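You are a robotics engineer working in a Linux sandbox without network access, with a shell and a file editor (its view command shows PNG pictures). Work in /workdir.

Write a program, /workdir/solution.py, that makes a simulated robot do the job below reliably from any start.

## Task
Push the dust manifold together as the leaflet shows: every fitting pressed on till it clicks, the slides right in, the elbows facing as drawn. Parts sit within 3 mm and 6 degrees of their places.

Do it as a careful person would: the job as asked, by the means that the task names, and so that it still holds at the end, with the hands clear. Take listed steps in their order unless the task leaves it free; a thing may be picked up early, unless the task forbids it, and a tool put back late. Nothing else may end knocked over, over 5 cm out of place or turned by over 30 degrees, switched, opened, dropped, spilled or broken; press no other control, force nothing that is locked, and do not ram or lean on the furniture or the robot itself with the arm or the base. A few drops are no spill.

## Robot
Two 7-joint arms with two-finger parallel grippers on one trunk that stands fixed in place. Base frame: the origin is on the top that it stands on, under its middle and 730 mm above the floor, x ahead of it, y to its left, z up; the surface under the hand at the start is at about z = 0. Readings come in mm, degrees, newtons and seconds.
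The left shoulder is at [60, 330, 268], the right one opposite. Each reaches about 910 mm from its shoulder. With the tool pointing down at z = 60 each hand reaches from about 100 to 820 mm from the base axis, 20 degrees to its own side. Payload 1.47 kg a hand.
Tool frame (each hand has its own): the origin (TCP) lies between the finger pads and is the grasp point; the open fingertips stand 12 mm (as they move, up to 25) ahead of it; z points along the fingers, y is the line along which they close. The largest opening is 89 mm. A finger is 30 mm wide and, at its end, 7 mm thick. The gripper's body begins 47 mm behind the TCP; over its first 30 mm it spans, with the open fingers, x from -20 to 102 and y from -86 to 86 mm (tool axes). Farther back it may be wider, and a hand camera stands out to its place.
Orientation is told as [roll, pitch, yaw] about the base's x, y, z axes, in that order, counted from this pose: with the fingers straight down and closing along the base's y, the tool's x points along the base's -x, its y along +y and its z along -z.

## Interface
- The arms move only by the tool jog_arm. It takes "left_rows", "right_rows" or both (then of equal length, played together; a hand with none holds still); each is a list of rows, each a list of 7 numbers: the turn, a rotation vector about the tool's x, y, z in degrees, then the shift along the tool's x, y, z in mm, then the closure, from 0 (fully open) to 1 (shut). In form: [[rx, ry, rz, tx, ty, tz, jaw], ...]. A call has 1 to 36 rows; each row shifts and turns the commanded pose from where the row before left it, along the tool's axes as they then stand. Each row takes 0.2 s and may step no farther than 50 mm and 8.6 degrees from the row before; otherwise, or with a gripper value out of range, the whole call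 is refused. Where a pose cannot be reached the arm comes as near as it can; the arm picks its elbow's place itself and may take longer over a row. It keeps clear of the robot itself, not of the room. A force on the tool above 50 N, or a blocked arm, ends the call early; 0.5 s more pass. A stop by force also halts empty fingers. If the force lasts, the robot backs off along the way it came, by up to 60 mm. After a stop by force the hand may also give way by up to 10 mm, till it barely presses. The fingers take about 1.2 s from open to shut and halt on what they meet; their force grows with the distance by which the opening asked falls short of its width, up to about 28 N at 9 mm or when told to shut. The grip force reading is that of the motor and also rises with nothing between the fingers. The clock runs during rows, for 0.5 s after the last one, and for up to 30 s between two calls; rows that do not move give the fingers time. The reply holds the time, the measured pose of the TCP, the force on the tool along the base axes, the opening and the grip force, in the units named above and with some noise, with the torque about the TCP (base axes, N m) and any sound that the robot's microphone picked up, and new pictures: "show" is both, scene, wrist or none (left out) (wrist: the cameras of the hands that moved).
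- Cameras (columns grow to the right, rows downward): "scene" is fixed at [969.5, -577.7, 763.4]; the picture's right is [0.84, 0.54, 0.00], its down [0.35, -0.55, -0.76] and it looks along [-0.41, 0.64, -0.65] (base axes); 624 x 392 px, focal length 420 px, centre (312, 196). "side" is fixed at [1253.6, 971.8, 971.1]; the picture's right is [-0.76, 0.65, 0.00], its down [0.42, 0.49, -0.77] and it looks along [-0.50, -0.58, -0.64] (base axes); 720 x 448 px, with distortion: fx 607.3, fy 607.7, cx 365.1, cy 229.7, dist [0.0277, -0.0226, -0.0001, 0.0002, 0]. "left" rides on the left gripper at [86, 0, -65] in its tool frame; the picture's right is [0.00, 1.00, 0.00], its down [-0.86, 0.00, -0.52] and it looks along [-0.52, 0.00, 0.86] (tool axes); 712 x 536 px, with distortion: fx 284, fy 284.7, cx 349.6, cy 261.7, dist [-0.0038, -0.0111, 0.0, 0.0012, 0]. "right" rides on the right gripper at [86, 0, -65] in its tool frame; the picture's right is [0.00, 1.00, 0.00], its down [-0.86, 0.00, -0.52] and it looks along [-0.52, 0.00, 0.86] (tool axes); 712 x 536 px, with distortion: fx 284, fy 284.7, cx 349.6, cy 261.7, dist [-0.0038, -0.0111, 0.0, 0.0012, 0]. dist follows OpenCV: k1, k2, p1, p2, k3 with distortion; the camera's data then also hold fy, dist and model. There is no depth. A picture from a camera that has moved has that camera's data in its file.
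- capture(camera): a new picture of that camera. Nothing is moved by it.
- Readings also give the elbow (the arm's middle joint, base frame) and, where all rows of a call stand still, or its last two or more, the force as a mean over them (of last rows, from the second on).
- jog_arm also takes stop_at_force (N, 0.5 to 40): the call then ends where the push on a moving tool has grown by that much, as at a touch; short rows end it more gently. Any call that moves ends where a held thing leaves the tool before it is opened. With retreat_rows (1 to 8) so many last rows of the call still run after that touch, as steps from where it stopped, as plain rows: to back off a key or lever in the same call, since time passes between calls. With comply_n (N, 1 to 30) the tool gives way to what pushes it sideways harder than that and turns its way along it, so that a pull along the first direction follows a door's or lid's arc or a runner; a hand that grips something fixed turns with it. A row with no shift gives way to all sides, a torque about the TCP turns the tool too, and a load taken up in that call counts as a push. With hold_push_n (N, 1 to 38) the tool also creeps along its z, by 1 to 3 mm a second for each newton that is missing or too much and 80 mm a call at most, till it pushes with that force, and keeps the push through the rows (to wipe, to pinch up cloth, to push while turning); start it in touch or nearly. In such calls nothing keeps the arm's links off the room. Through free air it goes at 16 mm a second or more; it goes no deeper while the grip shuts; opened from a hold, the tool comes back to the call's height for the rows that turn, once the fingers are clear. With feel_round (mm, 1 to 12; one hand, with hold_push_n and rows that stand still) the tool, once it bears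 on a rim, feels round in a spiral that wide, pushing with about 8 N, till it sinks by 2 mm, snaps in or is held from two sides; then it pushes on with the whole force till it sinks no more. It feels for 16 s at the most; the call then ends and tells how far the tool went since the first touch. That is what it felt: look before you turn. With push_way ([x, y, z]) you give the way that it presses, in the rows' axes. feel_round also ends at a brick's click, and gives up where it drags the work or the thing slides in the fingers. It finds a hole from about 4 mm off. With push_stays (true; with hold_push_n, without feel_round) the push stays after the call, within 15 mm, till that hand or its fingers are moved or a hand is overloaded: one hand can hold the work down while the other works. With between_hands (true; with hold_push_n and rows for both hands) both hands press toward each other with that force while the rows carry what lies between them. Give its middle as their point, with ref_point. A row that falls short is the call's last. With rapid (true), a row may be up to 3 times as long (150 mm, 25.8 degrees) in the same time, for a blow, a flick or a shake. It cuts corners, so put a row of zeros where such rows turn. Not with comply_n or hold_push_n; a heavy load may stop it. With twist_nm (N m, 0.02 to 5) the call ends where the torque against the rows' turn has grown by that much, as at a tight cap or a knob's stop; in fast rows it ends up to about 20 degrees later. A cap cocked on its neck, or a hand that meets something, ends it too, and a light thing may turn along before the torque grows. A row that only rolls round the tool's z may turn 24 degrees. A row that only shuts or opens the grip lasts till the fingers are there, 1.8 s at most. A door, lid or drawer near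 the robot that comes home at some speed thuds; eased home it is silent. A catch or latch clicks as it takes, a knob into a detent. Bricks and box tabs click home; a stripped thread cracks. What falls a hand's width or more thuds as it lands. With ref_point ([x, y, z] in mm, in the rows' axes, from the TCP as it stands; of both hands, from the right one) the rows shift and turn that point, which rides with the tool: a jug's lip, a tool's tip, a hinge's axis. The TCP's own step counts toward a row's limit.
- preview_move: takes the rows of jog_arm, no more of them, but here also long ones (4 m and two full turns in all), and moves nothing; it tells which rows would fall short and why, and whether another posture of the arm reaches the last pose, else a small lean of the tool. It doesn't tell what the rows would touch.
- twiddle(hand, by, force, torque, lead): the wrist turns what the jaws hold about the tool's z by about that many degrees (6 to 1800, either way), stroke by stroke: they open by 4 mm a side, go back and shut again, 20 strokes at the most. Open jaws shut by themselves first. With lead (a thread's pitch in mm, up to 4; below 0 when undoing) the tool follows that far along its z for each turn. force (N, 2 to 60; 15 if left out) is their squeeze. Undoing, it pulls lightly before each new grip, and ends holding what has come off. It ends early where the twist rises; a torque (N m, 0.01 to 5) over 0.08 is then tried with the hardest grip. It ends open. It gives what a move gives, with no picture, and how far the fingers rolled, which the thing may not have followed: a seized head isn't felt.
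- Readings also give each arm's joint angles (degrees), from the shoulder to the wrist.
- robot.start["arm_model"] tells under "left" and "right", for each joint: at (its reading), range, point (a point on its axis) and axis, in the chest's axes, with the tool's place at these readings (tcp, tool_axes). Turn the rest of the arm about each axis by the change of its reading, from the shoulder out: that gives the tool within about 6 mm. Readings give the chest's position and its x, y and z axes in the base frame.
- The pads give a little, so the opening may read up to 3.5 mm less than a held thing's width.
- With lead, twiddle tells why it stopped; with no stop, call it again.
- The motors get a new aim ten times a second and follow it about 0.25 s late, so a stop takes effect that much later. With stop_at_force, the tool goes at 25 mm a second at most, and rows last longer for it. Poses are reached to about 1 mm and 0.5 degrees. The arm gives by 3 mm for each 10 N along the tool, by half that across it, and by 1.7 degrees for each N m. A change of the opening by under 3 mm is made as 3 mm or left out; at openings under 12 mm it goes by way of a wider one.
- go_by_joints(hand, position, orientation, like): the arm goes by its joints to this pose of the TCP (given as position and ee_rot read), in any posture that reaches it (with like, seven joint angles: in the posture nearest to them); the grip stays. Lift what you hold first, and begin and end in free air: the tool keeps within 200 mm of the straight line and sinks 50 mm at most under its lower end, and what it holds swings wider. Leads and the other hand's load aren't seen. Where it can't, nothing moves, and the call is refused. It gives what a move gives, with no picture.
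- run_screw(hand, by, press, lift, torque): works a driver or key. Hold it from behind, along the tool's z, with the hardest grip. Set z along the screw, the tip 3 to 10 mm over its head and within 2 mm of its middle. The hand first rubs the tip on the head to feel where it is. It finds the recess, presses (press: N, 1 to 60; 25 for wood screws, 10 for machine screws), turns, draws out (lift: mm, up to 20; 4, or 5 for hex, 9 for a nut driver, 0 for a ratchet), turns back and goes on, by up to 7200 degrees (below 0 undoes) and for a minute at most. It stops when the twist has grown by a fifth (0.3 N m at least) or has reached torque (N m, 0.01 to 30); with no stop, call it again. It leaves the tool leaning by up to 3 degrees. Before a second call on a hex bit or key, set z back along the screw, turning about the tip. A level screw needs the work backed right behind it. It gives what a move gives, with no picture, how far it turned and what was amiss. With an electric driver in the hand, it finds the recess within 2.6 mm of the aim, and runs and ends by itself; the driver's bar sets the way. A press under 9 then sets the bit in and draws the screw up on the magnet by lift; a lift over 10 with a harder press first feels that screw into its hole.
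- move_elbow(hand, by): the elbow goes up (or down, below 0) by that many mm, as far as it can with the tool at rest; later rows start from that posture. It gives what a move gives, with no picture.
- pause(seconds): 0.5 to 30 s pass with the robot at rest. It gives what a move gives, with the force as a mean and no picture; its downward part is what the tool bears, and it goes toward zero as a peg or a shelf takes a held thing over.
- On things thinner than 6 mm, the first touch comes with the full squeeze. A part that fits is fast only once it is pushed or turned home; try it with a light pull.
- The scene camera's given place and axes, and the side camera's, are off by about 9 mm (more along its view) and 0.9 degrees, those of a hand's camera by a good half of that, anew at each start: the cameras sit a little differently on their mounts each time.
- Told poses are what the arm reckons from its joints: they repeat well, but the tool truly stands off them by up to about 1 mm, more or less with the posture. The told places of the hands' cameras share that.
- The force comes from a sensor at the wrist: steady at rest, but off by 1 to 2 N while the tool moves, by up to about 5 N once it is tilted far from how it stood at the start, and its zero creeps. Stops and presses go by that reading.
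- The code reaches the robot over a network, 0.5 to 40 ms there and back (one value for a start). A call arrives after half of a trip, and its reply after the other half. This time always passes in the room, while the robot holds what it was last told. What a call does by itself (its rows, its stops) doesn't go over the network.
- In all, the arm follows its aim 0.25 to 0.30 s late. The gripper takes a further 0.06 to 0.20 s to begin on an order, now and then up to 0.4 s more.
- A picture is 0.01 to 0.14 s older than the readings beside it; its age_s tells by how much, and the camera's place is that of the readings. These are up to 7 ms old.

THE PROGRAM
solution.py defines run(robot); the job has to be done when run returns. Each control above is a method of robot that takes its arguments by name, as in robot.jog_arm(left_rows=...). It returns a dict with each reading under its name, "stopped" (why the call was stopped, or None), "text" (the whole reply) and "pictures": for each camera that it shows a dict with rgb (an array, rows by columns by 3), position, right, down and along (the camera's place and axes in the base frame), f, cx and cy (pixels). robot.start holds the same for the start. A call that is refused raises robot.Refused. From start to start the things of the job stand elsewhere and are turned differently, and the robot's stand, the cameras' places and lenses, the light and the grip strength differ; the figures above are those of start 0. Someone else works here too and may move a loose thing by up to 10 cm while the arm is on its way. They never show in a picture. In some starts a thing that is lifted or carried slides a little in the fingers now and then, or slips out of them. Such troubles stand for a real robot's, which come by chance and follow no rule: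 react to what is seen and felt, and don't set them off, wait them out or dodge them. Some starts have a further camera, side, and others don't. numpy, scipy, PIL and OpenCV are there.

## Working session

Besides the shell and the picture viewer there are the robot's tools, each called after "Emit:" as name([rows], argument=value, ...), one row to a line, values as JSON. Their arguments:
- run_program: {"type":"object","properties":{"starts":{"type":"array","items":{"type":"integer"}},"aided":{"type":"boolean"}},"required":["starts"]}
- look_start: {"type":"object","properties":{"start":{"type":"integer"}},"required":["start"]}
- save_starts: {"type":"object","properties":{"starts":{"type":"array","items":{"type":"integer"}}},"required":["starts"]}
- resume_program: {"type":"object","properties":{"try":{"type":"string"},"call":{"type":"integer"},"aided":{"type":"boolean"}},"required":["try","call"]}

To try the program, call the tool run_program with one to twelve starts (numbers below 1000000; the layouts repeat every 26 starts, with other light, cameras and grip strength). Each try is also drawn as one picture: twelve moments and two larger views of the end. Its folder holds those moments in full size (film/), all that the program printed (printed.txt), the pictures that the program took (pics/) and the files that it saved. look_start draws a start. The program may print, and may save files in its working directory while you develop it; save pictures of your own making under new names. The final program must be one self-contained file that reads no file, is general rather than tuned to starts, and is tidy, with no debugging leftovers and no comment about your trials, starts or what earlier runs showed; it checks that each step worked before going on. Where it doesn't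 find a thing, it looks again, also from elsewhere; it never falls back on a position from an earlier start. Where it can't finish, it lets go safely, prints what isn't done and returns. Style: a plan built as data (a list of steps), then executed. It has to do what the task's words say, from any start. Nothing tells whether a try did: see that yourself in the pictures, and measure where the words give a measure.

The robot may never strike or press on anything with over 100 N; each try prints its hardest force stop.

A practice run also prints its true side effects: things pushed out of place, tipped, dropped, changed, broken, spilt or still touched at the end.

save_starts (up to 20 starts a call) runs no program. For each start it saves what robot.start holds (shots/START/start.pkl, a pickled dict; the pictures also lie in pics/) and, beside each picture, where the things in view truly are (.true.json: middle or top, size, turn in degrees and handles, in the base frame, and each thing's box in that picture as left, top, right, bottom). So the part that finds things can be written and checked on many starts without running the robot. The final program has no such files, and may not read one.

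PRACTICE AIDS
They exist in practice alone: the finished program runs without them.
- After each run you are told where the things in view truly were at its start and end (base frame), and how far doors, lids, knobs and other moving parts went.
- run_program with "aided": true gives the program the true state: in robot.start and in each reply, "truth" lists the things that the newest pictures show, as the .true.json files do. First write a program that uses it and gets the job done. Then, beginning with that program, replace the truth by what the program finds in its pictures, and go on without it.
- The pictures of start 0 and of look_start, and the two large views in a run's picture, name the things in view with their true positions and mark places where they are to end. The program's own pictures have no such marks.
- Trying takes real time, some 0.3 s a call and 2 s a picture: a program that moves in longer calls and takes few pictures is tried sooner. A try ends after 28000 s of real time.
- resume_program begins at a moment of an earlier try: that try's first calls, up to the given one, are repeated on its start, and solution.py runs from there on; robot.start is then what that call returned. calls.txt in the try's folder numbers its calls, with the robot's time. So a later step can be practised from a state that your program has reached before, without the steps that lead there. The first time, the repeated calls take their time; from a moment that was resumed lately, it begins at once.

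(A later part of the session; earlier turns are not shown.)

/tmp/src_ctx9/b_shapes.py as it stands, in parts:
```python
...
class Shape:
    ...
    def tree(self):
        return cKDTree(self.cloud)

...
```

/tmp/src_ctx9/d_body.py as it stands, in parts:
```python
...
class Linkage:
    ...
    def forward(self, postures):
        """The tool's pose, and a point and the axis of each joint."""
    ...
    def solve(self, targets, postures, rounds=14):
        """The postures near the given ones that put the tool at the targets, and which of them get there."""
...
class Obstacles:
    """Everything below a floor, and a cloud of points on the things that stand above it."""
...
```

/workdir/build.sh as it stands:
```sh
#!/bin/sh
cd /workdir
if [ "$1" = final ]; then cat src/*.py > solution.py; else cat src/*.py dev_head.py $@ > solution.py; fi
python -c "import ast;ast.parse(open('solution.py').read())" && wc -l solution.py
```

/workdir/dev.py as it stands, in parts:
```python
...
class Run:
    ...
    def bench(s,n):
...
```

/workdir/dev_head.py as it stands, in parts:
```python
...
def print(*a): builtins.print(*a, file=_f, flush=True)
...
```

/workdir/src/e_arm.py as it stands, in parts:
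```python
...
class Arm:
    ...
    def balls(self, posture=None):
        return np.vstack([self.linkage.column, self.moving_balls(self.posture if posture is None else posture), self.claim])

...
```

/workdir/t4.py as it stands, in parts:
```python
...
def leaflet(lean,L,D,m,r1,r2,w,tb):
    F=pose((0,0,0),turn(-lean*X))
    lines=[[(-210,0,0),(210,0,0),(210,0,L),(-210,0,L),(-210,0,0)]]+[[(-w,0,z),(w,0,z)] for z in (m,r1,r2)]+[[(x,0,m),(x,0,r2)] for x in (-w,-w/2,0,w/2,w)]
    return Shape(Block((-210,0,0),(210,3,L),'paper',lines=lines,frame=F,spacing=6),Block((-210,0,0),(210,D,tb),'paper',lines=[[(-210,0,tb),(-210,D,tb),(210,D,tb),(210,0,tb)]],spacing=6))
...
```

View /workdir/runs/026_start154/film.png

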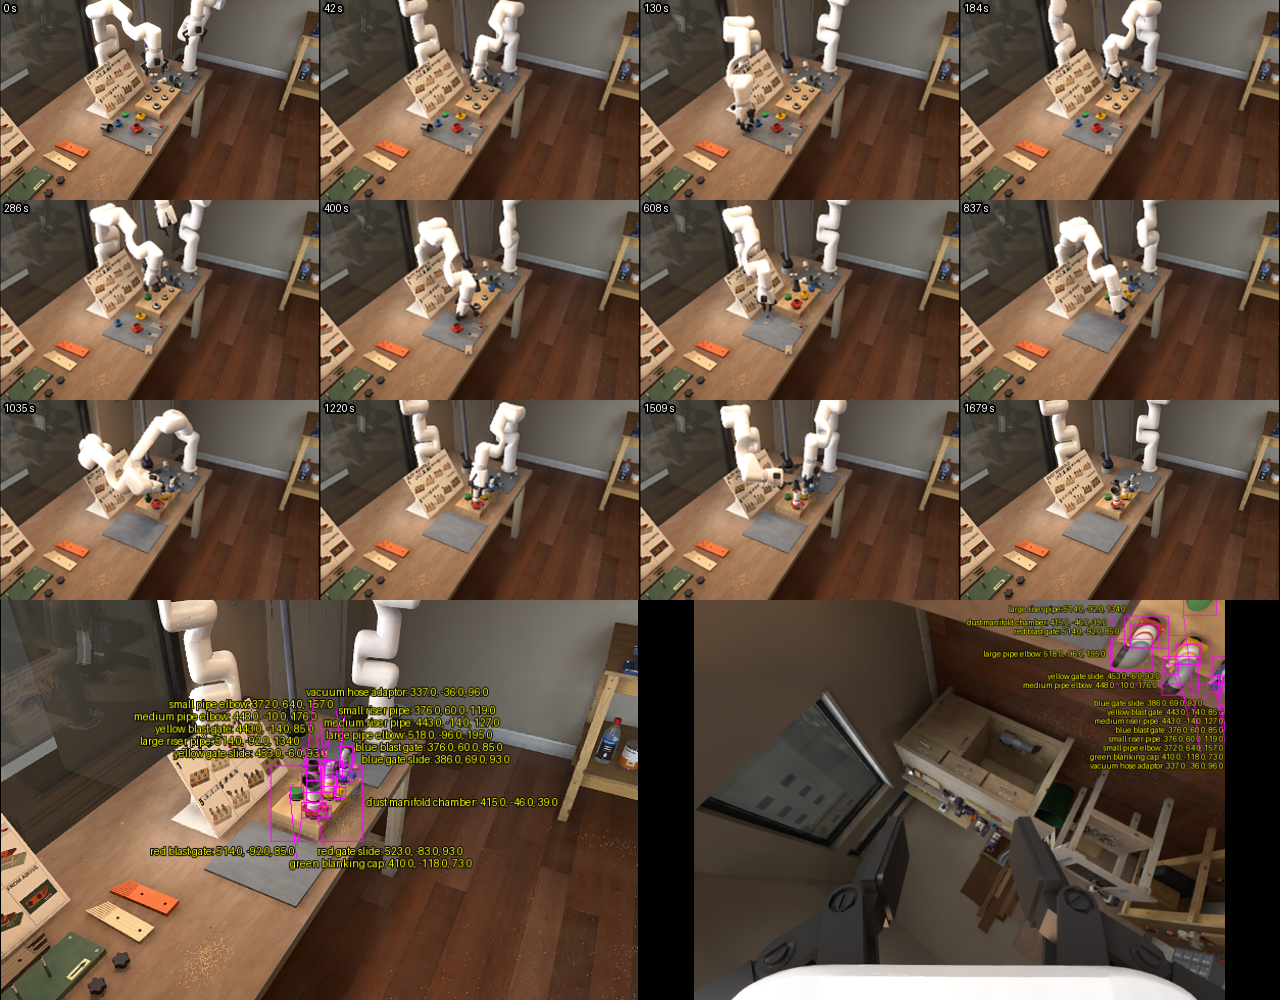

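```bash
cd /workdir && export OMP_NUM_THREADS=1 OPENBLAS_NUM_THREADS=1 && cat > t50.py <<'P'
from dev import *
R=Run('026_start154'); b=R.bench(88); K=R.K['right']
O=Obstacles([b.leaflet])
for n in (88,89):
    q=np.array(R.pics[n]['reading']['right_joint angles']); T=K.forward(q)[0]; print(n,q,T[:3,3])
    T2=T.copy(); T2[:3,3]=(818.1,-237.6,46.5); q2=K.solve(T2[None],q[None])[0][0]
    for qq in (q,q2):
        L=K.balls(qq)[1]; d,i=O.tree.query(L[:,:3]); k=np.argsort(d-L[:,3])[:4]; print(qq.round(),[(int(x),round(d[x]-L[x,3],1),L[x,:3].round().tolist(),O.tree.data[i[x]].round().tolist()) for x in k])
    P=K.forward(q2)[1]; print(P.round())
print(b.leaflet.pose, R.pics[88]['truth'] and [t for t in R.start.get('truth',[]) if 'leaf' in t['name']])
P
python t50.py; cat src/i_plan.py
```

```text
88 [ 164.9  -52.4 -141.4   78.7  -66.9   45.6   69.9] [ 787.11 -226.52  101.72]
[ 165.  -52. -141.   79.  -67.   46.   70.] [(10, np.float64(37.5), [105.0, -342.0, 304.0], [166.0, -285.0, 264.0]), (11, np.float64(41.0), [150.0, -354.0, 340.0], [195.0, -315.0, 264.0]), (9, np.float64(52.9), [60.0, -330.0, 268.0], [137.0, -254.0, 264.0]), (12, np.float64(61.3), [195.0, -366.0, 375.0], [220.0, -340.0, 265.0])]
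[ 167.  -64. -142.   67.  -72.   45.   68.] [(3, np.float64(18.1), [346.0, -398.0, 334.0], [307.0, -432.0, 265.0]), (11, np.float64(19.1), [163.0, -354.0, 319.0], [199.0, -319.0, 264.0]), (12, np.float64(27.9), [214.0, -365.0, 345.0], [228.0, -349.0, 265.0]), (10, np.float64(29.0), [112.0, -342.0, 294.0], [170.0, -289.0, 264.0])]
[[  60. -330.  268.]
 [  60. -330.  268.]
 [ 317. -389.  396.]
 [ 342. -361.  359.]
 [ 656. -251.  247.]
 [ 656. -251.  247.]
 [ 749. -211.  176.]]
89 [ 163.2  -60.3 -132.6   67.6  -71.9   53.    64.8] [ 818.31 -236.71  115.49]
[ 163.  -60. -133.   68.  -72.   53.   65.] [(11, np.float64(29.4), [158.0, -359.0, 326.0], [199.0, -319.0, 264.0]), (3, np.float64(29.9), [339.0, -405.0, 354.0], [307.0, -432.0, 265.0]), (10, np.float64(33.8), [109.0, -345.0, 297.0], [170.0, -289.0, 264.0]), (12, np.float64(41.2), [206.0, -374.0, 355.0], [233.0, -353.0, 265.0])]
[ 165.  -66. -136.   67.  -76.   48.   69.] [(3, np.float64(7.7), [346.0, -405.0, 324.0], [311.0, -436.0, 265.0]), (11, np.float64(18.5), [163.0, -358.0, 316.0], [203.0, -324.0, 264.0]), (12, np.float64(24.1), [215.0, -373.0, 340.0], [233.0, -353.0, 265.0]), (10, np.float64(29.7), [112.0, -344.0, 292.0], [170.0, -289.0, 264.0])]
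[[  60. -330.  268.]
 [  60. -330.  268.]
 [ 318. -401.  387.]
 [ 343. -370.  353.]
 [ 656. -252.  247.]
 [ 656. -252.  247.]
 [ 749. -211.  176.]]
[[  -0.69   -0.73    0.    333.  ]
 [   0.73   -0.69   -0.   -237.55]
 [   0.     -0.      1.      0.75]
 [   0.      0.      0.      1.  ]] [{'name': 'manifold leaflet', 'centre': [263.0, -303.0, 133.0], 'size': [420.0, 193.0, 265.0], 'yaw': 133.0, 'tilt': 0, 'foot_top_z': [0.0, 265.0]}]


# ---------------------------------------------------------------- choosing grips

PLAY, STAND_OFF, LIFT = 11.0, 65.0, 70.0


def hand_gaps(obstacles, tools, openings):
    """The gap between the gripper and the obstacles, for each pose of the tool and opening."""
    gaps = np.zeros(len(tools))
    for opening in np.unique(openings):
        which = openings == opening
        gaps[which] = obstacles.gap(carry_balls(tools[which], gripper_balls(opening)), enough=7)
    return gaps


def backed(tools, by):
    return tools @ pose(-by * Z)


class Grips:
    """The ways to hold a part: poses of the tool in the part's frame, with their widths and costs."""
    OFFSETS = [(13, 0, 0), (8, 0, .1), (3, 0, .9), (9, 6, .4), (9, -6, .4), (4, 7, 1.1), (4, -7, 1.1), (9, 11, 1), (9, -11, 1)]

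    def __init__(self, part):
        tools, widths, costs = [], [], []
        for handle in part.handles:
            for across in np.array(handle.directions):
                first = unit(np.cross(across, np.cross(across, Z + 1e-3 * X)))
                ways = turn(np.arange(0, 360, 15)[:, None] * across) @ first
                ways = ways[ways[:, 0] > -.01] if part.is_round else ways
                for sign, (depth, aside, cost) in product((1, -1), self.OFFSETS):
                    rotations = np.stack([np.cross(sign * across, ways), np.tile(sign * across, (len(ways), 1)), ways], -1)
                    tools.append(pose(handle.centre, rotations) @ pose((aside, 0, depth - fingertip(handle.width))))
                    widths += [handle.width] * len(ways)
                    costs += [handle.cost + cost] * len(ways)
        self.tools, self.widths, self.costs = np.vstack(tools), np.array(widths), np.array(costs)
        self.body, self.checked = Obstacles([replace(part, pose=np.eye(4))], floor=-1e3), np.zeros(len(costs), bool)
        self.regular = range(len(costs))

    def add(self, tool, width):
        """Takes in a further pose of the tool, which is used only where it is asked for by the index given back."""
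        self.tools, self.widths = np.vstack([self.tools, tool[None]]), np.append(self.widths, width)
        self.costs, self.checked = np.append(self.costs, 0), np.append(self.checked, True)
        return len(self.costs) - 1

    def sound(self, which):
        """Which of these grips leave the fingers clear of the rest of the part, shut and on their way."""
        new = np.unique(which[~self.checked[which]])
        self.checked[new] = True
        for back, wider, least in ((0, 2.6, 0), (0, PLAY, 1), (22, PLAY, 1), (44, PLAY, 1)):
            clear = hand_gaps(self.body, backed(self.tools[new], back), self.widths[new] + wider) > least
            self.costs[new[~clear]], new = np.inf, new[clear]
        return self.costs[which] < np.inf


@dataclass
class Hold:
    """One arm holding a part at one pose. The empty hand comes or goes backed off, the full one along the route."""
    arm: Arm
    grip: int
    at: np.ndarray
    tool: np.ndarray
    route: np.ndarray
    posture: np.ndarray
    empty_posture: np.ndarray
    full_posture: np.ndarray
    cost: float

    def make_way(self):
        self.arm.other.park(self.posture, self.empty_posture, self.full_posture)


@dataclass
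class Move:
    """The holds through which a part goes: picked up, perhaps given and taken, and then seated or stood on the bench."""
    holds: list
    extra: float = 0.0
    seats: bool = True

    @property
    def cost(self):
        return self.extra + sum(hold.cost for hold in self.holds)


def cheapest(moves):
    return sorted(moves, key=lambda move: move.cost)[:1]


class Planner:
    """Works out how a part gets from where it lies to its seat."""

    def __init__(self, bench, part):
        self.bench, self.part, self.grips = bench, part, Grips(part)

    def spins(self, frame):
        """The poses that count as the same; for a round part, one of them has its y level."""
        if not self.part.is_round:
            return frame[None]
        up = frame[2, :3] + 1e-6 * X
        return frame @ pose(rotation=turn((azimuth_of(up) + np.arange(0, 360, 15))[:, None] * Z))

    def misgivings(self, arm, tools):
        """A cost for poses of the tool where this arm has failed with the part, higher if it was turned alike."""
        return sum((np.linalg.norm(tools[:, :3, 3] - hold.tool[:3, 3], axis=1) < 80)
                   * (1 + 3 * (np.einsum("nij,ij->n", tools[:, :3, :3], hold.tool[:3, :3]) > 2.6))
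                   for hold in self.part.failures if hold.arm is arm)

    def reachable(self, tools, route, tries):
        """For each arm, the postures at the grip, for the empty and for the full hand; their cost is infinite if out of reach."""
        for arm in self.bench.rig.arms:
            wrists = np.linalg.norm(tools[:, :3, 3] - 247 * tools[:, :3, 2] - arm.linkage.shoulder, axis=1)
            which, costs = np.flatnonzero(wrists < 740), np.full(len(tools), np.inf)
            postures, hand = np.zeros((3, len(tools), 7)), rough_gripper_balls(45)
            if len(which):
                postures[0, which], costs[which] = arm.postures_for(tools[which], hand, least=6, tries=tries, touching=True)
            for i, ends in enumerate((tools, backed(tools, STAND_OFF), shifted(tools, route[-1]))):
                if len(which := np.flatnonzero(costs < np.inf)):
                    postures[i, which], reached = arm.linkage.solve(ends[which], postures[0, which], 8 if i else 1)
                    gaps = np.minimum(arm.clearance(postures[i, which], hand, touching=True), arm.leeway(postures[i, which]))
                    reached &= (abs(postures[i, which] - postures[0, which]).max(1) < 40) & (gaps > 6)
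                    costs[which] += np.where(reached, arm.linkage.strain(postures[i, which]) / 3 + np.maximum(1 - gaps / 22, 0), np.inf)
            yield arm, postures, costs

    def holds(self, poses, route, lean, grips=None, tries=4):
        """The best hold for each arm and grip, over some poses of the part, with the tool at most so far from upright."""
        grips = np.array(sorted(set(self.grips.regular if grips is None else grips)), int)
        at, grip = (index.ravel() for index in np.meshgrid(np.arange(len(poses)), grips))
        tools = poses[at] @ self.grips.tools[grip]
        leans = angle_between(tools[:, :3, 2], -Z)
        costs = np.where(leans < lean, self.grips.costs[grip] / 2 + 2.5 * (leans / lean) ** 2, np.inf)
        order = np.argsort(costs + np.random.default_rng(0).uniform(0, 1.5, len(costs)))[:np.isfinite(costs).sum()]
        obstacles, best, kept = self.bench.rig.obstacles, {}, 0
        for start in range(0, len(order), 600):
            batch = order[start:start + 600]
            batch = batch[self.grips.sound(grip[batch])]
            gaps = np.full(len(batch), np.inf)
            stations = [(0, 0 * Z, PLAY), (0, 0 * Z, 2), (30, 0 * Z, PLAY), (STAND_OFF, 0 * Z, PLAY)]
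            for back, shift, wider in stations + [(0, shift, 2) for shift in route]:
                placed = shifted(backed(tools[batch], back), shift)
                gaps = np.minimum(gaps, hand_gaps(obstacles, placed, self.grips.widths[grip[batch]] + wider))
                batch, gaps = batch[gaps > .7], gaps[gaps > .7]
            for arm, postures, strains in self.reachable(tools[batch], route, tries):
                totals = costs[batch] + strains / 2 + 3 * (1 - gaps / 7) ** 2 + self.misgivings(arm, tools[batch])
                for i, total, *three in zip(batch, totals, *postures):
                    if total < getattr(best.get((arm, grip[i])), "cost", np.inf):
                        best[arm, grip[i]] = Hold(arm, grip[i], poses[at[i]], tools[i], route, *three, total)
            kept += len(batch)
            if kept > 1200 and best:
                break
        return sorted(best.values(), key=lambda hold: hold.cost)

    def on_bench(self, poses, grips=None, tries=4):
        return self.holds(poses, np.array([.5, 1])[:, None] * LIFT * Z, 65, grips, tries)

    def on_seat(self, grips=None):
        seat = self.bench.seat_of(self.part)
        route = np.array([.3, .6, 1])[:, None] * LIFT * Z
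        if self.part.kind == "slide":
            out = -(2 * self.part.radius + 20) * seat[:3, 1]
            route = np.array([out / 2, out, out + 45 * Z])
        return self.holds(self.spins(seat), route, 100, grips)

    def carries(self, picks, ends):
        """The cheapest move in which one hand takes the part all the way, as a list of none or one."""
        ends = {(hold.arm, hold.grip): hold for hold in ends}
        moves = [Move([hold, ends[hold.arm, hold.grip]]) for hold in picks if (hold.arm, hold.grip) in ends]
        return cheapest(moves)

    def varied(self, holds, count):
        """The best holds, with no more than two of any one orientation of the grip."""
        kept, seen = [], Counter()
        for hold in holds:
            key = hold.arm, self.grips.widths[hold.grip], tuple(np.round(self.grips.tools[hold.grip, :3, 1:3].ravel() * 2.5))
            seen[key] += 1
            if seen[key] <= 2:
                kept.append(hold)
        return kept[:count]

    def gaps_between_hands(self, given, taken, spin):
        """For one grip and each of several others, how near the two grippers come as the part changes hands."""
        tools, widths = inverse(self.grips.tools[given]) @ spin @ self.grips.tools[taken], self.grips.widths[taken]
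        gaps, width = np.full(len(taken), np.inf), self.grips.widths[given]
        stations = [(0, 2, 0, 2), (0, 2, 0, PLAY), (0, PLAY, 0, 2)]
        stations += [station for back in (20, 45) for station in ((0, 2, back, PLAY), (back, PLAY, 0, 2))]
        for giver_back, giver_wider, taker_back, taker_wider in stations:
            giver = gripper_balls(width + giver_wider) - [0, 0, giver_back, 0]
            for i in np.flatnonzero(gaps > 2):
                taker = carry_balls(backed(tools[i], taker_back), gripper_balls(widths[i] + taker_wider))
                gaps[i] = min(gaps[i], gap_between(taker, giver))
        return gaps

    def meeting(self, pick, end, spin):
        """The giver's and the taker's hold where they can meet, low over the bench; None if there is no such place."""
        grips = self.grips.tools[pick.grip], spin @ self.grips.tools[end.grip]
        things = [thing.middle for thing in (self.bench.chamber, *self.bench.boards)]
        spots = np.array([(a + b) / 2 * (X + Y) + height * Z for a, b in combinations_with_replacement(things, 2)
                          for height in (130, 200, 280)])
        chance = np.random.default_rng(0)
        poses = pose(chance.choice(spots, 12000), Rotation.random(12000, chance).as_matrix()) @ pose(-self.part.shape.middle)
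        costs = poses[:, 2, 3] / 150
        for hold, grip in zip((pick, end), grips):
            tools = poses @ grip
            wrists = tools[:, :3, 3] - 247 * tools[:, :3, 2] - hold.arm.linkage.shoulder
            costs += (angle_between(tools[:, :3, 2], -Z) / 75) ** 4 + np.maximum(abs(np.linalg.norm(wrists, axis=1) - 480) - 120, 0) / 60
            costs += angle_between(tools[:, :3, 2] - Z / 2, wrists * (X + Y) - 400 * Z) / 70
        order = np.argsort(costs)[:120]
        poses, costs, holds = poses[order], costs[order] / 2, []
        for hold, grip in zip((pick, end), grips):
            tools, hand = poses @ grip, rough_gripper_balls(self.grips.widths[hold.grip] + PLAY)
            there, strains = hold.arm.postures_for(tools, hand, least=15, tries=4)
            away, reached = hold.arm.linkage.solve(backed(tools, STAND_OFF), there, 8)
            costs += np.where(reached & (hold.arm.clearance(away, hand) > 15), strains / 2, np.inf) + self.misgivings(hold.arm, tools)
            holds.append([Hold(hold.arm, hold.grip, tool @ inverse(self.grips.tools[hold.grip]), tool, None, *postures, 0)
                          for tool, *postures in zip(tools, there, away, there)])
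        for i in np.argsort(costs)[:np.isfinite(costs).sum()]:
            giver, taker = holds[0][i], holds[1][i]
            gaps = [gap_between(a.arm.linkage.balls(posture)[1], b.arm.balls(b.full_posture))
                    for a, b in ((giver, taker), (taker, giver)) for posture in (a.full_posture, a.empty_posture)]
            if min(gaps) > 20:
                return replace(giver, cost=costs[i] / 2), taker
        return None

    def handovers(self, picks, ends):
        """The cheapest move in which the part changes hands in the air, as a list of none or one."""
        pairs = []
        spins = pose(rotation=turn(np.arange(0, 360 if self.part.is_round else 1, 90)[:, None] * Z))
        for arm in self.bench.rig.arms:
            takers = self.varied([hold for hold in ends if hold.arm is not arm], 60 // len(spins))
            for pick, spin in product(self.varied([hold for hold in picks if hold.arm is arm], 70 // len(spins)), spins):
                gaps = self.gaps_between_hands(pick.grip, [hold.grip for hold in takers], spin)
                pairs += [(pick.cost + end.cost + max(7 - gap, 0) / 2, pick, end, spin) for end, gap in zip(takers, gaps) if gap > 2]
        moves, tried = [], Counter()
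        for cost, pick, end, spin in sorted(pairs, key=lambda pair: pair[0]):
            tried.update([id(pick), id(end)])
            if max(tried[id(pick)], tried[id(end)]) <= 2 and len(moves) < 3 and tried["meetings"] < 14:
                tried["meetings"] += 1
                if met := self.meeting(pick, end, spin):
                    moves.append(Move([pick, *met, end], cost - pick.cost - end.cost + 1))
        return cheapest(moves)

    def stands(self, near, *lays):
        """For a few free spots near the given points, the poses in which the part stands there upright, then as in some poses."""
        for rotation in (frame[:3, :3] for frame in (np.eye(4), *lays)):
            spots, room = self.bench.free_spots(self.part, rotation)
            costs = np.maximum(cdist(spots, near), 420).max(1) / 70 - np.minimum(room, 75) / 25
            for _ in range(min(5, len(spots))):
                spot = spots[costs.argmin()]
                costs += np.maximum(90 - np.linalg.norm(spots - spot, axis=1), 0)
                yield resting(self.part.shape, yawed([rotation], 30), spot[None])

    def relays(self, picks, seats, way):
        """The cheapest move that stands the part where one hand can take it on to its seat, as a list of none or one."""
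        takers = [seats[0].arm] + ([picks[0].arm] if way == self.carries else self.bench.rig.arms)
        for poses in self.stands([arm.linkage.shoulder for arm in takers]):
            stood = self.on_bench(poses, [hold.grip for hold in picks] if way == self.carries else None)
            for move in way(picks, stood):
                onward = self.carries(self.on_bench(self.spins(move.holds[-1].at), [hold.grip for hold in seats]), seats)
                if onward:
                    return [replace(move, extra=move.extra + onward[0].cost + 1, seats=False)]
        return []

    def presses(self):
        """The holds in which the fingertips bear on the seated part from above, flat or with their corners."""
        crown, seats = self.part.crown, self.spins(self.bench.seat_of(self.part))
        rotations = [np.transpose([np.cross(across, -Z), across, -Z]) for way in np.array(crown.directions) for across in (way, -way)]
        tips = [pose(rotation=turn(lean * Y)) @ pose((14 * np.sign(lean), 0, -fingertip(crown.width))) for lean in (0, 17, -17, 34, -34)]
        grips = [self.grips.add(pose(crown.centre, rotation) @ tip, crown.width) for rotation, tip in product(rotations, tips)]
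        return self.holds(seats, [STAND_OFF * Z], 36, grips) or self.holds(seats, [STAND_OFF * Z], 36, grips, tries=50)

    def picks(self, without=None):
        """The holds that take the part from where it is; the postures are searched harder if none is found at once."""
        self.bench.rig.obstacles = Obstacles([thing for thing in self.bench.solids(but=self.part) if thing is not without])
        poses = self.spins(self.part.pose)
        return self.on_bench(poses) or self.on_bench(poses, tries=50)

    def in_the_way(self):
        """The loose parts close by, first those without which the part is easiest to pick up."""
        cloud = cKDTree(carry(self.part.pose, self.part.shape.cloud))
        gaps = {other: cloud.query(carry(other.pose, other.shape.hull))[0].min() for other in self.bench.loose}
        near = [other for other, gap in gaps.items() if other is not self.part and gap < 45]
        return sorted(near, key=lambda other: min([hold.cost for hold in self.picks(other)], default=20 + gaps[other]))

    def aside(self):
        """The cheapest move of the part to a free spot, or None."""
        picks = self.picks()
        for poses in self.stands([picks[0].arm.linkage.shoulder], picks[0].at) if picks else ():
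            for move in self.carries(picks, self.on_bench(poses, [hold.grip for hold in picks])):
                return replace(move, seats=False)
        return None

    def next_move(self):
        """The best move of the part toward its seat, or None."""
        picks = self.picks()
        if not picks:
            return None
        moves = self.carries(picks, self.on_seat([hold.grip for hold in picks]))
        seats = [] if moves and moves[0].cost < 6 else self.on_seat()
        for search, worth in ((lambda: self.relays(picks, seats, self.carries), 6), (lambda: self.handovers(picks, seats), 7),
                              (lambda: self.relays(picks, seats, self.handovers), 13)):
            if seats and not (moves and moves[0].cost < worth):
                moves = cheapest(moves + search())
        return moves[0] if moves else None
```

```bash
cd /workdir && export OMP_NUM_THREADS=1 OPENBLAS_NUM_THREADS=1 && (python mock.py 026_start147 026_start154 019_start105 > /tmp/m1.txt 2>&1 & python mock.py 026_start153 026_start139 020_start132 > /tmp/m2.txt 2>&1; wait); cat /tmp/m1.txt /tmp/m2.txt | cut -c1-260
```

```text
== 026_start147 [-167.  167.] [ -5. 167.]
  small elbow | 4.0 l32/0 l32/52 r28/53 r28/0 
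  medium elbow | 3.7 l39/3 l39/77 r35/45 r35/21 
  large elbow | 4.5 l47/14 l47/76 r43/59 r43/0 
  calls 383 cpu 59
== 026_start154 [-167.  167.] [  4. 167.]
  adaptor | 4.7 r52/2 r52/61 l36/44 l36/15 
  blue slide | 5.1 REST r16/15 r16/15 
  yellow slide | 14.0 r14/30 r14/30 
  small elbow | 5.2 r32/14 r32/46 l28/66 l28/33 
  medium elbow | 4.2 r39/3 r39/56 l35/54 l35/0 
  large elbow | 4.2 r47/5 r47/47 l47/59 l47/0 
  calls 473 cpu 76
== 019_start105 [-80. 167.] [-167.  167.]
  yellow slide | 6.9 REST r14/15 r14/15 
  medium riser | NOHELPER 
  small elbow | 7.6 l32/17 l32/63 r28/51 r28/47 
  large elbow | 5.1 l47/27 l47/55 r43/35 r43/15 
  calls 389 cpu 37
== 026_start153 [-31. 167.] [-167.  167.]
  medium elbow | 3.7 l39/5 l39/52 r35/54 r35/0 
  large elbow | 3.7 l47/5 l47/53 r47/53 r47/0 
  calls 425 cpu 62
== 026_start139 [-167.  167.] [-167.  167.]
  adaptor | HALT the left arm finds no clear way ['pick_up', 'take'] ; 7.9 l36/16 l36/43 r36/63 r36/0 
  small elbow | 7.0 l32/29 l32/17 r28/62 r28/15 
  medium elbow | 3.6 l39/10 l39/46 r35/62 r35/0 
  large elbow | 4.2 l47/5 l47/56 r58/79 r58/0 
  calls 480 cpu 71
== 020_start132 [-167.  167.] [ -1. 167.]
  red slide | 8.5 r44/21 r44/79 l14/71 l14/15 
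  small elbow | 4.5 l32/15 l32/43 r28/48 r28/15 
  medium elbow | 3.5 l39/3 l39/58 r35/63 r35/15 
  large elbow | 5.9 r47/12 r47/60 l47/61 l47/15 
  calls 399 cpu 40
```

```bash
cd /workdir && cat src/j_job.py
```

```text
# ---------------------------------------------------------------- handling a part

def difference(part, a, b):
    """By how many mm and degrees two poses of a part differ."""
    change = inverse(a) @ b
    angle = angle_between(change[:3, 2], Z) if part.is_round else np.linalg.norm(rotvec_of(change[:3, :3]))
    return np.linalg.norm(carry(change, part.shape.middle) - part.shape.middle), angle


def spun_like(part, seat):
    """The seat, which for a round part is turned about its axis as the part is."""
    return pose(seat[:3, 3], swing(part.pose[:3, 2], seat[:3, 2]) @ part.pose[:3, :3]) if part.is_round else seat


class Fitter:
    """Takes one part to its seat. While a hand holds it, its grasp is its pose in that tool's frame."""

    def __init__(self, bench, part):
        self.bench, self.rig, self.part = bench, bench.rig, part
        self.planner = Planner(bench, part)
        self.grips, self.holder, self.grasp, self.width, self.lay = self.planner.grips, None, None, None, None
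        self.trouble = f"the {part.name} does not get to its seat"

    @property
    def held(self):
        tool = self.holder.tool
        return replace(self.part, pose=tool @ self.grasp, stiffness=PINCHED, axes=tool[:3, :3], in_shadow=True)

    def pictures(self, *arms):
        return self.bench.balanced([arm.look() for arm in arms])

    def refit(self, part, views, others, margin=.08):
        """A fit that keeps near the part's pose, unless one farther off is better borne out by a margin."""
        near = best_fits(part, [part.pose], views, others, CLOSING_IN)[0]
        far = near if near[0] > .55 else fit_near(part, views, others)
        sureness, fit = far if far[0] > max(near[0], SURE) + margin else near
        return sureness, replace(fit, pose=spun_like(part, fit.pose))

    def sighting(self, arm, expected):
        """The part's pose as the hand that is about to take it sees it."""
        views, others = self.pictures(arm), self.bench.things(but=self.part)
        if views[0].sees(carry(expected, self.part.shape.hull), others).mean() < .35:
            return expected
        sureness, fit = self.refit(replace(self.part, pose=expected, stiffness=KNOWN, in_shadow=True), views, others)
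        shift, angle = difference(self.part, expected, fit.pose)
        if sureness < DOUBTFUL or shift > 10 or angle > 8:
            raise Halt(f"the {self.part.name} is not where it was")
        return fit.pose

    def take(self, hold):
        """Closes a hand on the part, coming up to it gently; gives the force that the free hand read."""
        arm, width = hold.arm, self.grips.widths[hold.grip]
        arm.open_to(width + PLAY)
        arm.go(backed(hold.tool, STAND_OFF), hold.empty_posture)
        seen, zero = self.sighting(arm, hold.at), arm.force
        tool = seen @ self.grips.tools[hold.grip]
        arm.follow([backed(tool, back) for back in (45, 25, 10, 0)], 6)
        if np.linalg.norm(arm.tool[:3, 3] - tool[:3, 3]) < 3.5:
            arm.open_to(0)
        if not -6 < arm.opening - width < 4:
            self.withdraw(arm, width)
            raise Halt(f"the {self.part.name} could not be gripped")
        self.holder, self.grasp, self.width = arm, inverse(arm.tool) @ seen, width
        return zero

    def withdraw(self, arm, width, tool=None):
        """Opens a hand and backs it off, from where it is or from a pose close by."""
        arm.load = NO_BALLS
        arm.open_to(width + PLAY)
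        if tool is not None:
            arm.retreat(tool)
        arm.retreat(backed(arm.aim, STAND_OFF))

    def release(self, tool=None):
        arm, self.part.pose, self.holder = self.holder, self.held.pose, None
        self.withdraw(arm, self.width, tool)

    def notice_loss(self):
        """Where the fingers have shut on nothing, the part is looked for under them from now on."""
        if self.holder and self.holder.opening < min(self.width - 8, 10):
            under = self.held.middle * (X + Y)
            self.part.pose = resting(self.part.shape, self.held.pose[None, :3, :3], (under + self.bench.floor_at(under) * Z)[None])[0]
            self.holder.load, self.holder = NO_BALLS, None
            return True
        return False

    def check_grasp(self, *helpers):
        """Sees how the part sits in the fingers now, and with a helper's camera also where its seat is; gives the seat."""
        if self.notice_loss():
            raise Halt(f"the {self.part.name} slipped out of the fingers")
        arm, views, others = self.holder, self.pictures(self.holder, *filter(None, helpers)), self.bench.things(but=self.part)
        manifold = self.bench.manifold_in(views, self.held) if helpers else self.bench.chamber
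        fit = self.refit(self.held, views[:1], others)[1]
        for view in views[1:]:
            sureness, seen = fit_in(view, fit, [manifold])
            if sureness > FAIRLY_SURE and np.linalg.norm(miss := fit.middle - seen.middle) > 2:
                manifold.pose, view.told = shifted(manifold.pose, miss), shifted(view.told, miss)
            fit = self.refit(fit, views, [manifold, self.bench.leaflet], .04)[1]
            refine([manifold, fit], views, (2, 1.4, 1, .7, .5), [manifold, fit, self.bench.leaflet], also=[view])
        self.grasp = inverse(arm.tool) @ fit.pose
        arm.load = balls_at(14 * np.unique(np.round(carry(self.grasp, self.part.shape.cloud) / 14), axis=0), 11)
        return spun_like(fit, self.bench.seat_of(self.part, manifold))

    def pick_up(self, hold):
        """Takes the part and lifts it, after a light pull has shown that it is free."""
        arm, self.rig.obstacles = hold.arm, self.bench.obstacles()
        hold.make_way()
        zero = self.take(hold)
        start, self.lay = arm.aim, self.held.pose
        arm.move(shifted(start, 4 * Z), step=2)
        self.part.held_fast = (zero - arm.force)[2] > 4.5
        if self.part.held_fast:
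            arm.move(start)
            self.release()
            raise Halt(f"the {self.part.name} does not come free")
        self.part.pose, self.rig.obstacles = None, self.bench.obstacles(but=self.part)
        arm.move(shifted(start, LIFT * Z), step=7)
        self.check_grasp()

    def carry_to(self, at, near):
        """Takes the part through free air to a pose, with the arm near a given posture."""
        arm, tool = self.holder, at @ inverse(self.grasp)
        (posture,), (reached,) = arm.linkage.solve(tool[None], near[None])
        arm.go(tool, posture if reached else None)

    def hand_over(self, given, taken):
        self.carry_to(given.at, given.full_posture)
        self.check_grasp()
        giver, width = self.holder, self.width
        shift, angle = difference(self.part, self.grasp, inverse(self.grips.tools[given.grip]))
        if shift > 8 or angle > 15:
            raise Halt(f"the {self.part.name} has slid in the fingers")
        self.take(replace(taken, at=self.held.pose @ inverse(given.at) @ taken.at))
        self.withdraw(giver, width)
        self.check_grasp()
        giver.park()

    def as_held(self, find_holds):
        """The best hold of the arm that has the part, with the grip as it truly is; None if there is none."""
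        holds = find_holds([self.grips.add(inverse(self.grasp), self.width)])
        return next((hold for hold in holds if hold.arm is self.holder), None)

    def set_down(self, hold):
        hold.make_way()
        self.carry_to(shifted(hold.at, LIFT * Z), hold.full_posture)
        self.check_grasp()
        self.holder.move(shifted(hold.at, 8 * Z) @ inverse(self.grasp), step=3, stop_at_force=5)
        self.holder.feel_along(-26 * Z, 3, step=1)
        self.release()

    def call_helper(self, seat):
        """Brings the other hand to where its camera sees the held part from another side; None if it gets nowhere."""
        arm, part, tool = self.holder, self.held, seat @ inverse(self.grasp)
        arm.claim = np.vstack([carry_balls(backed(tool, back), rough_gripper_balls(self.width + PLAY)) for back in (0, STAND_OFF)])
        rays = Shape.SIGHTS[abs(Shape.SIGHTS[:, 2] + .5) < .35]
        points, body = carry(part.pose, evenly(part.shape.creases, 40)), arm.outline()
        merits = np.sin(np.radians(angle_between(rays, part.middle - carry(arm.tool, HAND_CAMERA[:3, 3]))))
        merits *= 1.5 + rays[:, :2] @ unit((part.middle - arm.other.linkage.shoulder)[:2]) / 2
        for i, eye in enumerate(part.middle - 210 * rays):
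            hidden = cut_by_balls(points, eye, body)
            for thing in (self.bench.chamber, self.bench.leaflet):
                hidden |= thing.shape.hides(carry(inverse(thing.pose), points), carry(inverse(thing.pose), eye))
            merits[i] *= 1 - hidden.mean()
        rays = rays[np.argsort(-merits)]
        there = arm.other.aim_at(part.middle, rays[:12], 210) or arm.other.aim_at(part.middle, rays[:24], 300)
        arm.claim = NO_BALLS
        return arm.other if there else None

    def line_up(self, helper, offset):
        """Brings the part close to its seat shifted by an offset in the chamber's axes; gives the seat."""
        for _ in range(3):
            seat = self.check_grasp(helper)
            goal = shifted(seat, self.bench.chamber.pose[:3, :3] @ offset)
            shift, angle = difference(self.part, self.held.pose, goal)
            if np.linalg.norm((goal - self.held.pose)[:2, 3]) > 20 or angle > 15:
                raise Halt(f"the {self.part.name} or its seat has moved")
            self.holder.follow([goal @ inverse(self.grasp)], 5)
            if shift < 3.5 and angle < 3:
                break
        return seat

    def press_on(self, helper):
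        """Sets the held part on its stub and pushes it down until it clicks or starts to slide in the fingers."""
        arm = self.holder
        for feeling in (0, 0, 3, 5):
            seat = self.line_up(helper, (STUB + 12) * Z)
            start, zero, tool = arm.aim, arm.force, seat @ inverse(self.grasp)
            if not arm.follow([shifted(tool, (STUB + above) * Z) for above in (8, 5, 2.5)], 4, step=1.5):
                arm.feel_along(-(STUB + 1) * Z, 4, step=1)
            arm.ease(-Z, shifted(tool, -2.5 * Z), 5, zero, step=1)
            if feeling and (arm.tool - tool)[2, 3] > STUB - 4:
                arm.press(-Z, 10, feel_round=feeling)
            miss = (arm.tool - tool)[:3, 3]
            if miss[2] < STUB - 4 and np.linalg.norm(miss[:2]) < 4 + feeling / 2:
                if np.linalg.norm(inverse(self.grasp)[:2, 3]) < self.part.shape.high[1] + 4:
                    arm.ease(-Z, shifted(tool, -2.5 * Z), 30, zero, step=2.5)
                if self.rig.clicks or difference(self.part, self.check_grasp(helper), self.held.pose)[0] < 6:
                    return shifted(arm.aim, max((tool - arm.tool)[2, 3], 0) * Z)
            arm.retreat(shifted(arm.aim, (start - arm.aim)[2, 3] * Z))
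        raise Halt(f"the {self.part.name} does not go on to its stub")

    def slide_in(self, helper):
        """Feeds the held slide into its slot and pushes it to its stop, too lightly to move the chamber."""
        arm, travel = self.holder, 2 * self.part.radius + 20
        for error in (0 * Z, 0 * Z, 1.5 * X, -1.5 * X, 1.2 * Z, -1.2 * Z, 3 * X, -3 * X):
            seat = self.line_up(helper, error - travel * Y)
            zero, inward, tool = arm.force, seat[:3, 1], shifted(seat, seat[:3, :3] @ error) @ inverse(self.grasp)
            arm.follow([shifted(tool, (ahead - travel) * inward) for ahead in (2, 4.5)], 3, step=1.2)
            arm.ease(inward, shifted(tool, 1.5 * inward), 4.5, zero, step=1.5)
            short = (tool - arm.tool)[:3, 3] @ inward
            if short < 7:
                return arm.aim
            arm.retreat(shifted(arm.aim, (short - travel) * inward))
        raise Halt(f"the {self.part.name} does not go into its slot")

    def seat(self, planned):
        """Puts the held part on its seat and lets it go there; gives pictures of how it sits."""
        arm, hold, sliding = self.holder, self.as_held(self.planner.on_seat), self.part.kind == "slide"
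        if hold is None and difference(self.part, self.grasp, inverse(self.grips.tools[planned.grip]))[0] > 3:
            raise Halt(f"the {self.part.name} has slid in the fingers")
        hold = hold or planned
        hold.make_way()
        self.carry_to(shifted(hold.at, hold.route[-1]), hold.full_posture)
        start = shifted(hold.at, hold.route[1] if sliding else (STUB + 12) * Z)
        above = arm.aim
        try:
            arm.move(start @ inverse(self.grasp), step=4, stop_at_force=5)
            helper, self.rig.clicks = self.call_helper(hold.at), 0
            slack = self.slide_in(helper) if sliding else self.press_on(helper)
        except Halt:
            arm.retreat(shifted(arm.aim, (above - arm.aim)[2, 3] * Z))
            raise
        self.release(slack)
        return self.pictures(arm, *filter(None, [helper]))

    def push_on(self):
        """Takes a slide that is part way in its slot by its knob and pushes it on to its stop; tells whether a hand could."""
        picks = self.planner.picks()
        if not picks:
            return False
        arm, self.rig.obstacles = picks[0].arm, self.bench.obstacles()
        picks[0].make_way()
        zero, seat = self.take(picks[0]), self.bench.seat_of(self.part)
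        arm.ease(seat[:3, 1], shifted(seat, 2 * seat[:3, 1]) @ inverse(self.grasp), 5, zero, step=1.5)
        self.release()
        return True

    def press_home(self):
        """Bears on the part from above with the fingertips, or squeezes a slide into its gate; tells whether a hand could."""
        self.rig.obstacles = self.bench.obstacles(but=self.part)
        holds = self.planner.presses()
        if not holds:
            return False
        hold, arm, self.rig.obstacles = holds[0], holds[0].arm, self.bench.obstacles()
        hold.make_way()
        arm.open_to(self.part.crown.width)
        arm.go(backed(hold.tool, STAND_OFF), hold.empty_posture)
        tool = shifted(hold.tool, (self.part.pose - hold.at)[:3, 3] * (X + Y) / 2)
        tool = inverse(self.bench.chamber.pose) @ tool
        tool, start, zero = self.bench.manifold_in(self.pictures(arm), self.part).pose @ tool, arm.aim, arm.force
        arm.follow([backed(shifted(tool, 8 * Z), back) for back in (32, 12, 0)], 5)
        if arm.tool[2, 3] - tool[2, 3] < 10:
            arm.feel_along(-8 * Z, 4, step=1)
            if self.part.kind == "slide":
                arm.open_to(2 * self.part.radius + 32)
                self.part.held_fast = 35 < arm.opening - 2 * self.part.radius < 38.7
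                arm.open_to(self.part.crown.width)
            else:
                arm.ease(-Z, shifted(tool, -5 * Z), 38, zero, step=2.5)
        arm.retreat(start)
        return True

    def inspect(self, views):
        """Corrects the pose of the part at its seat; gives its offset in the seat's axes, and by what angle it is off."""
        manifold = self.bench.manifold_in(views, self.part)
        seat = self.bench.seat_of(self.part, manifold)
        starts = [spun_like(self.part, seat), manifold.pose @ inverse(self.bench.chamber.pose) @ self.part.pose]
        fit = best_fits(replace(self.part, stiffness=KNOWN, in_shadow=True), starts, views, [manifold], CLOSING_IN)[0][1]
        sureness, fit = self.refit(fit, views, [manifold])
        if sureness < DOUBTFUL and not self.rig.clicks:
            raise Halt(f"the {self.part.name} is not seen on its seat")
        self.part.pose = self.bench.chamber.pose @ inverse(manifold.pose) @ (fit.pose if sureness > DOUBTFUL else seat)
        return self.offset()

    def offset(self):
        seat = self.bench.seat_of(self.part)
        return carry(inverse(seat), self.part.middle) - self.part.shape.middle, difference(self.part, seat, self.part.pose)[1]

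    def is_started(self, slack=0.0):
        """Whether the part stands on its stub, or has its blade in its slot."""
        (x, y, z), angle = self.offset()
        if self.part.kind == "slide":
            return np.hypot(x, z) < 5 + slack and -2 * self.part.radius - 12 < y < 4 + slack and angle < 10
        return np.hypot(x, y) < 4 + slack and abs(z) < 8 + slack and angle < 7

    def is_askew(self):
        """Whether the part is turned so far on its stub that it had better be set on anew, while tries are left."""
        turned = azimuth_of((inverse(self.bench.seat_of(self.part)) @ self.part.pose)[:3, 0])
        return not self.part.is_round and abs(turned) > min(3 + .7 * len(self.part.failures), 5.5)

    def finish(self, views):
        """Checks the part on its seat and presses it home where it isn't yet; tells whether it is."""
        sliding = self.part.kind == "slide"
        for pressed in range(4 if sliding else 3):
            if pressed:
                near = not sliding or self.offset()[0][1] > -8
                if not (near and self.press_home() or sliding and self.push_on()):
                    break
                ahead = azimuth_of(self.part.middle - self.bench.nearest_arms(self.part.middle)[0].linkage.shoulder)
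                views = self.bench.look_closely(self.part.middle, [ahead - 55, ahead + 55])
            offset, _ = self.inspect(views)
            if self.rig.clicks and not sliding:
                return True
            if not self.is_started():
                break
            if self.part.held_fast and np.linalg.norm(offset) < 3 or sliding and offset[1] > -1.2:
                return True
            if not sliding and self.is_askew():
                break
        return False

    def let_go(self):
        """Puts a part that is still in a hand on a free spot: upright, as it lay or as it hangs; or else on what is under it."""
        if self.notice_loss() or self.holder is None:
            return
        self.rig.obstacles = self.bench.obstacles(but=self.part)
        stands = list(self.planner.stands([self.holder.linkage.shoulder], self.lay, pose(rotation=TOOL_DOWN) @ self.grasp))
        for drop, poses in product((0, 14), stands):
            hold = self.as_held(lambda grips: self.planner.on_bench(shifted(poses, drop * Z), grips))
            with suppress(Halt):
                if hold:
                    self.set_down(hold)
            if self.notice_loss() or self.holder is None:
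                return
        self.holder.follow([shifted(self.holder.tool, -down * Z) for down in np.arange(10, self.held.middle[2], 10)], 4)
        self.release()

    def carry_out(self, move):
        """Makes a move; tells whether the part is home after it. Whatever happens, the hands are empty afterward."""
        try:
            self.pick_up(hold := move.holds[0])
            if len(move.holds) > 2:
                self.hand_over(move.holds[1], hold := move.holds[2])
            hold = move.holds[-1]
            if not move.seats:
                self.set_down(hold)
            elif not self.finish(self.seat(hold)):
                raise Halt(f"the {self.part.name} does not go home")
            return move.seats
        except SETBACKS as setback:
            self.trouble = str(setback)
            self.part.failures.append(hold)
            self.let_go()
            return False

    def make_room(self):
        """Puts aside a part that keeps the fingers from this one; tells whether there was such a part."""
        for other in self.planner.in_the_way():
            mover = Fitter(self.bench, other)
            self.bench.locate(other)
            if move := mover.planner.aside():
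                mover.carry_out(move)
                return True
        return False

    def fit(self):
        self.rig.clicks = 0
        for _ in range(8):
            views = self.bench.locate(self.part)
            if self.is_started(slack=5):
                if self.finish(views):
                    return self.bench.fix(self.part)
                if self.part.kind == "slide" and self.is_started():
                    break
            known = self.part.kind != "gate" or self.bench.find_slot(self.part, views)
            move = known and self.planner.next_move() or self.planner.aside()
            if move is None and not self.make_room():
                raise Halt(f"the hands find no way to take the {self.part.name} to its seat")
            if move and self.carry_out(move):
                return self.bench.fix(self.part)
        raise Halt(self.trouble)


# ---------------------------------------------------------------- the plan

@dataclass
class Step:
    """What to do, with which part, and in which of the leaflet's pictures."""
    picture: int
    action: str
    part: str = ""


def make_plan():
    colours = "blue", "yellow", "red"
    return [Step(1, "survey"), Step(2, "fit", "adaptor"), Step(2, "fit", "cap"),
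            *(Step(3, "fit", f"{colour} gate") for colour in colours),
            *(Step(4, "fit", f"{colour} slide") for colour in colours),
            *(Step(5, "fit", f"{SIZES[colour]} riser") for colour in colours),
            *(Step(6, "fit", f"{SIZES[colour]} elbow") for colour in colours),
            Step(7, "stand_clear")]


class Job:
    def __init__(self, robot):
        self.rig = Rig(robot)
        self.bench, self.surveyed = Bench(self.rig), False

    def survey(self, _):
        self.bench.take_stock(self.bench.first_look() + self.bench.tour())
        self.surveyed = True

    def fit(self, step):
        part = self.bench.parts[step.part]
        if not self.surveyed:
            raise Halt("the bench has not been made out")
        if part.mate and not self.bench.parts[part.mate].fitted:
            raise Halt(f"the {part.mate} is not on")
        Fitter(self.bench, part).fit()

    def stand_clear(self, _):
        self.rig.obstacles = self.bench.obstacles()
        for arm in self.rig.arms:
            arm.park()

    def trouble_with(self, step):
        try:
            getattr(self, step.action)(step)
        except SETBACKS as setback:
            return str(setback)
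        return None


def run(robot):
    job, undone = Job(robot), []
    for _, steps in groupby(make_plan(), lambda step: step.picture):
        put_off = [step for step in steps if job.trouble_with(step)]
        undone += [(step, trouble) for step in put_off if (trouble := job.trouble_with(step))]
    for step, trouble in undone:
        print(f"Not done: {step.action} {step.part}: {trouble}")
    if not undone:
        print("The manifold is complete.")
```

```bash
cd /workdir && ./build.sh
```

```text
2568 solution.py
```

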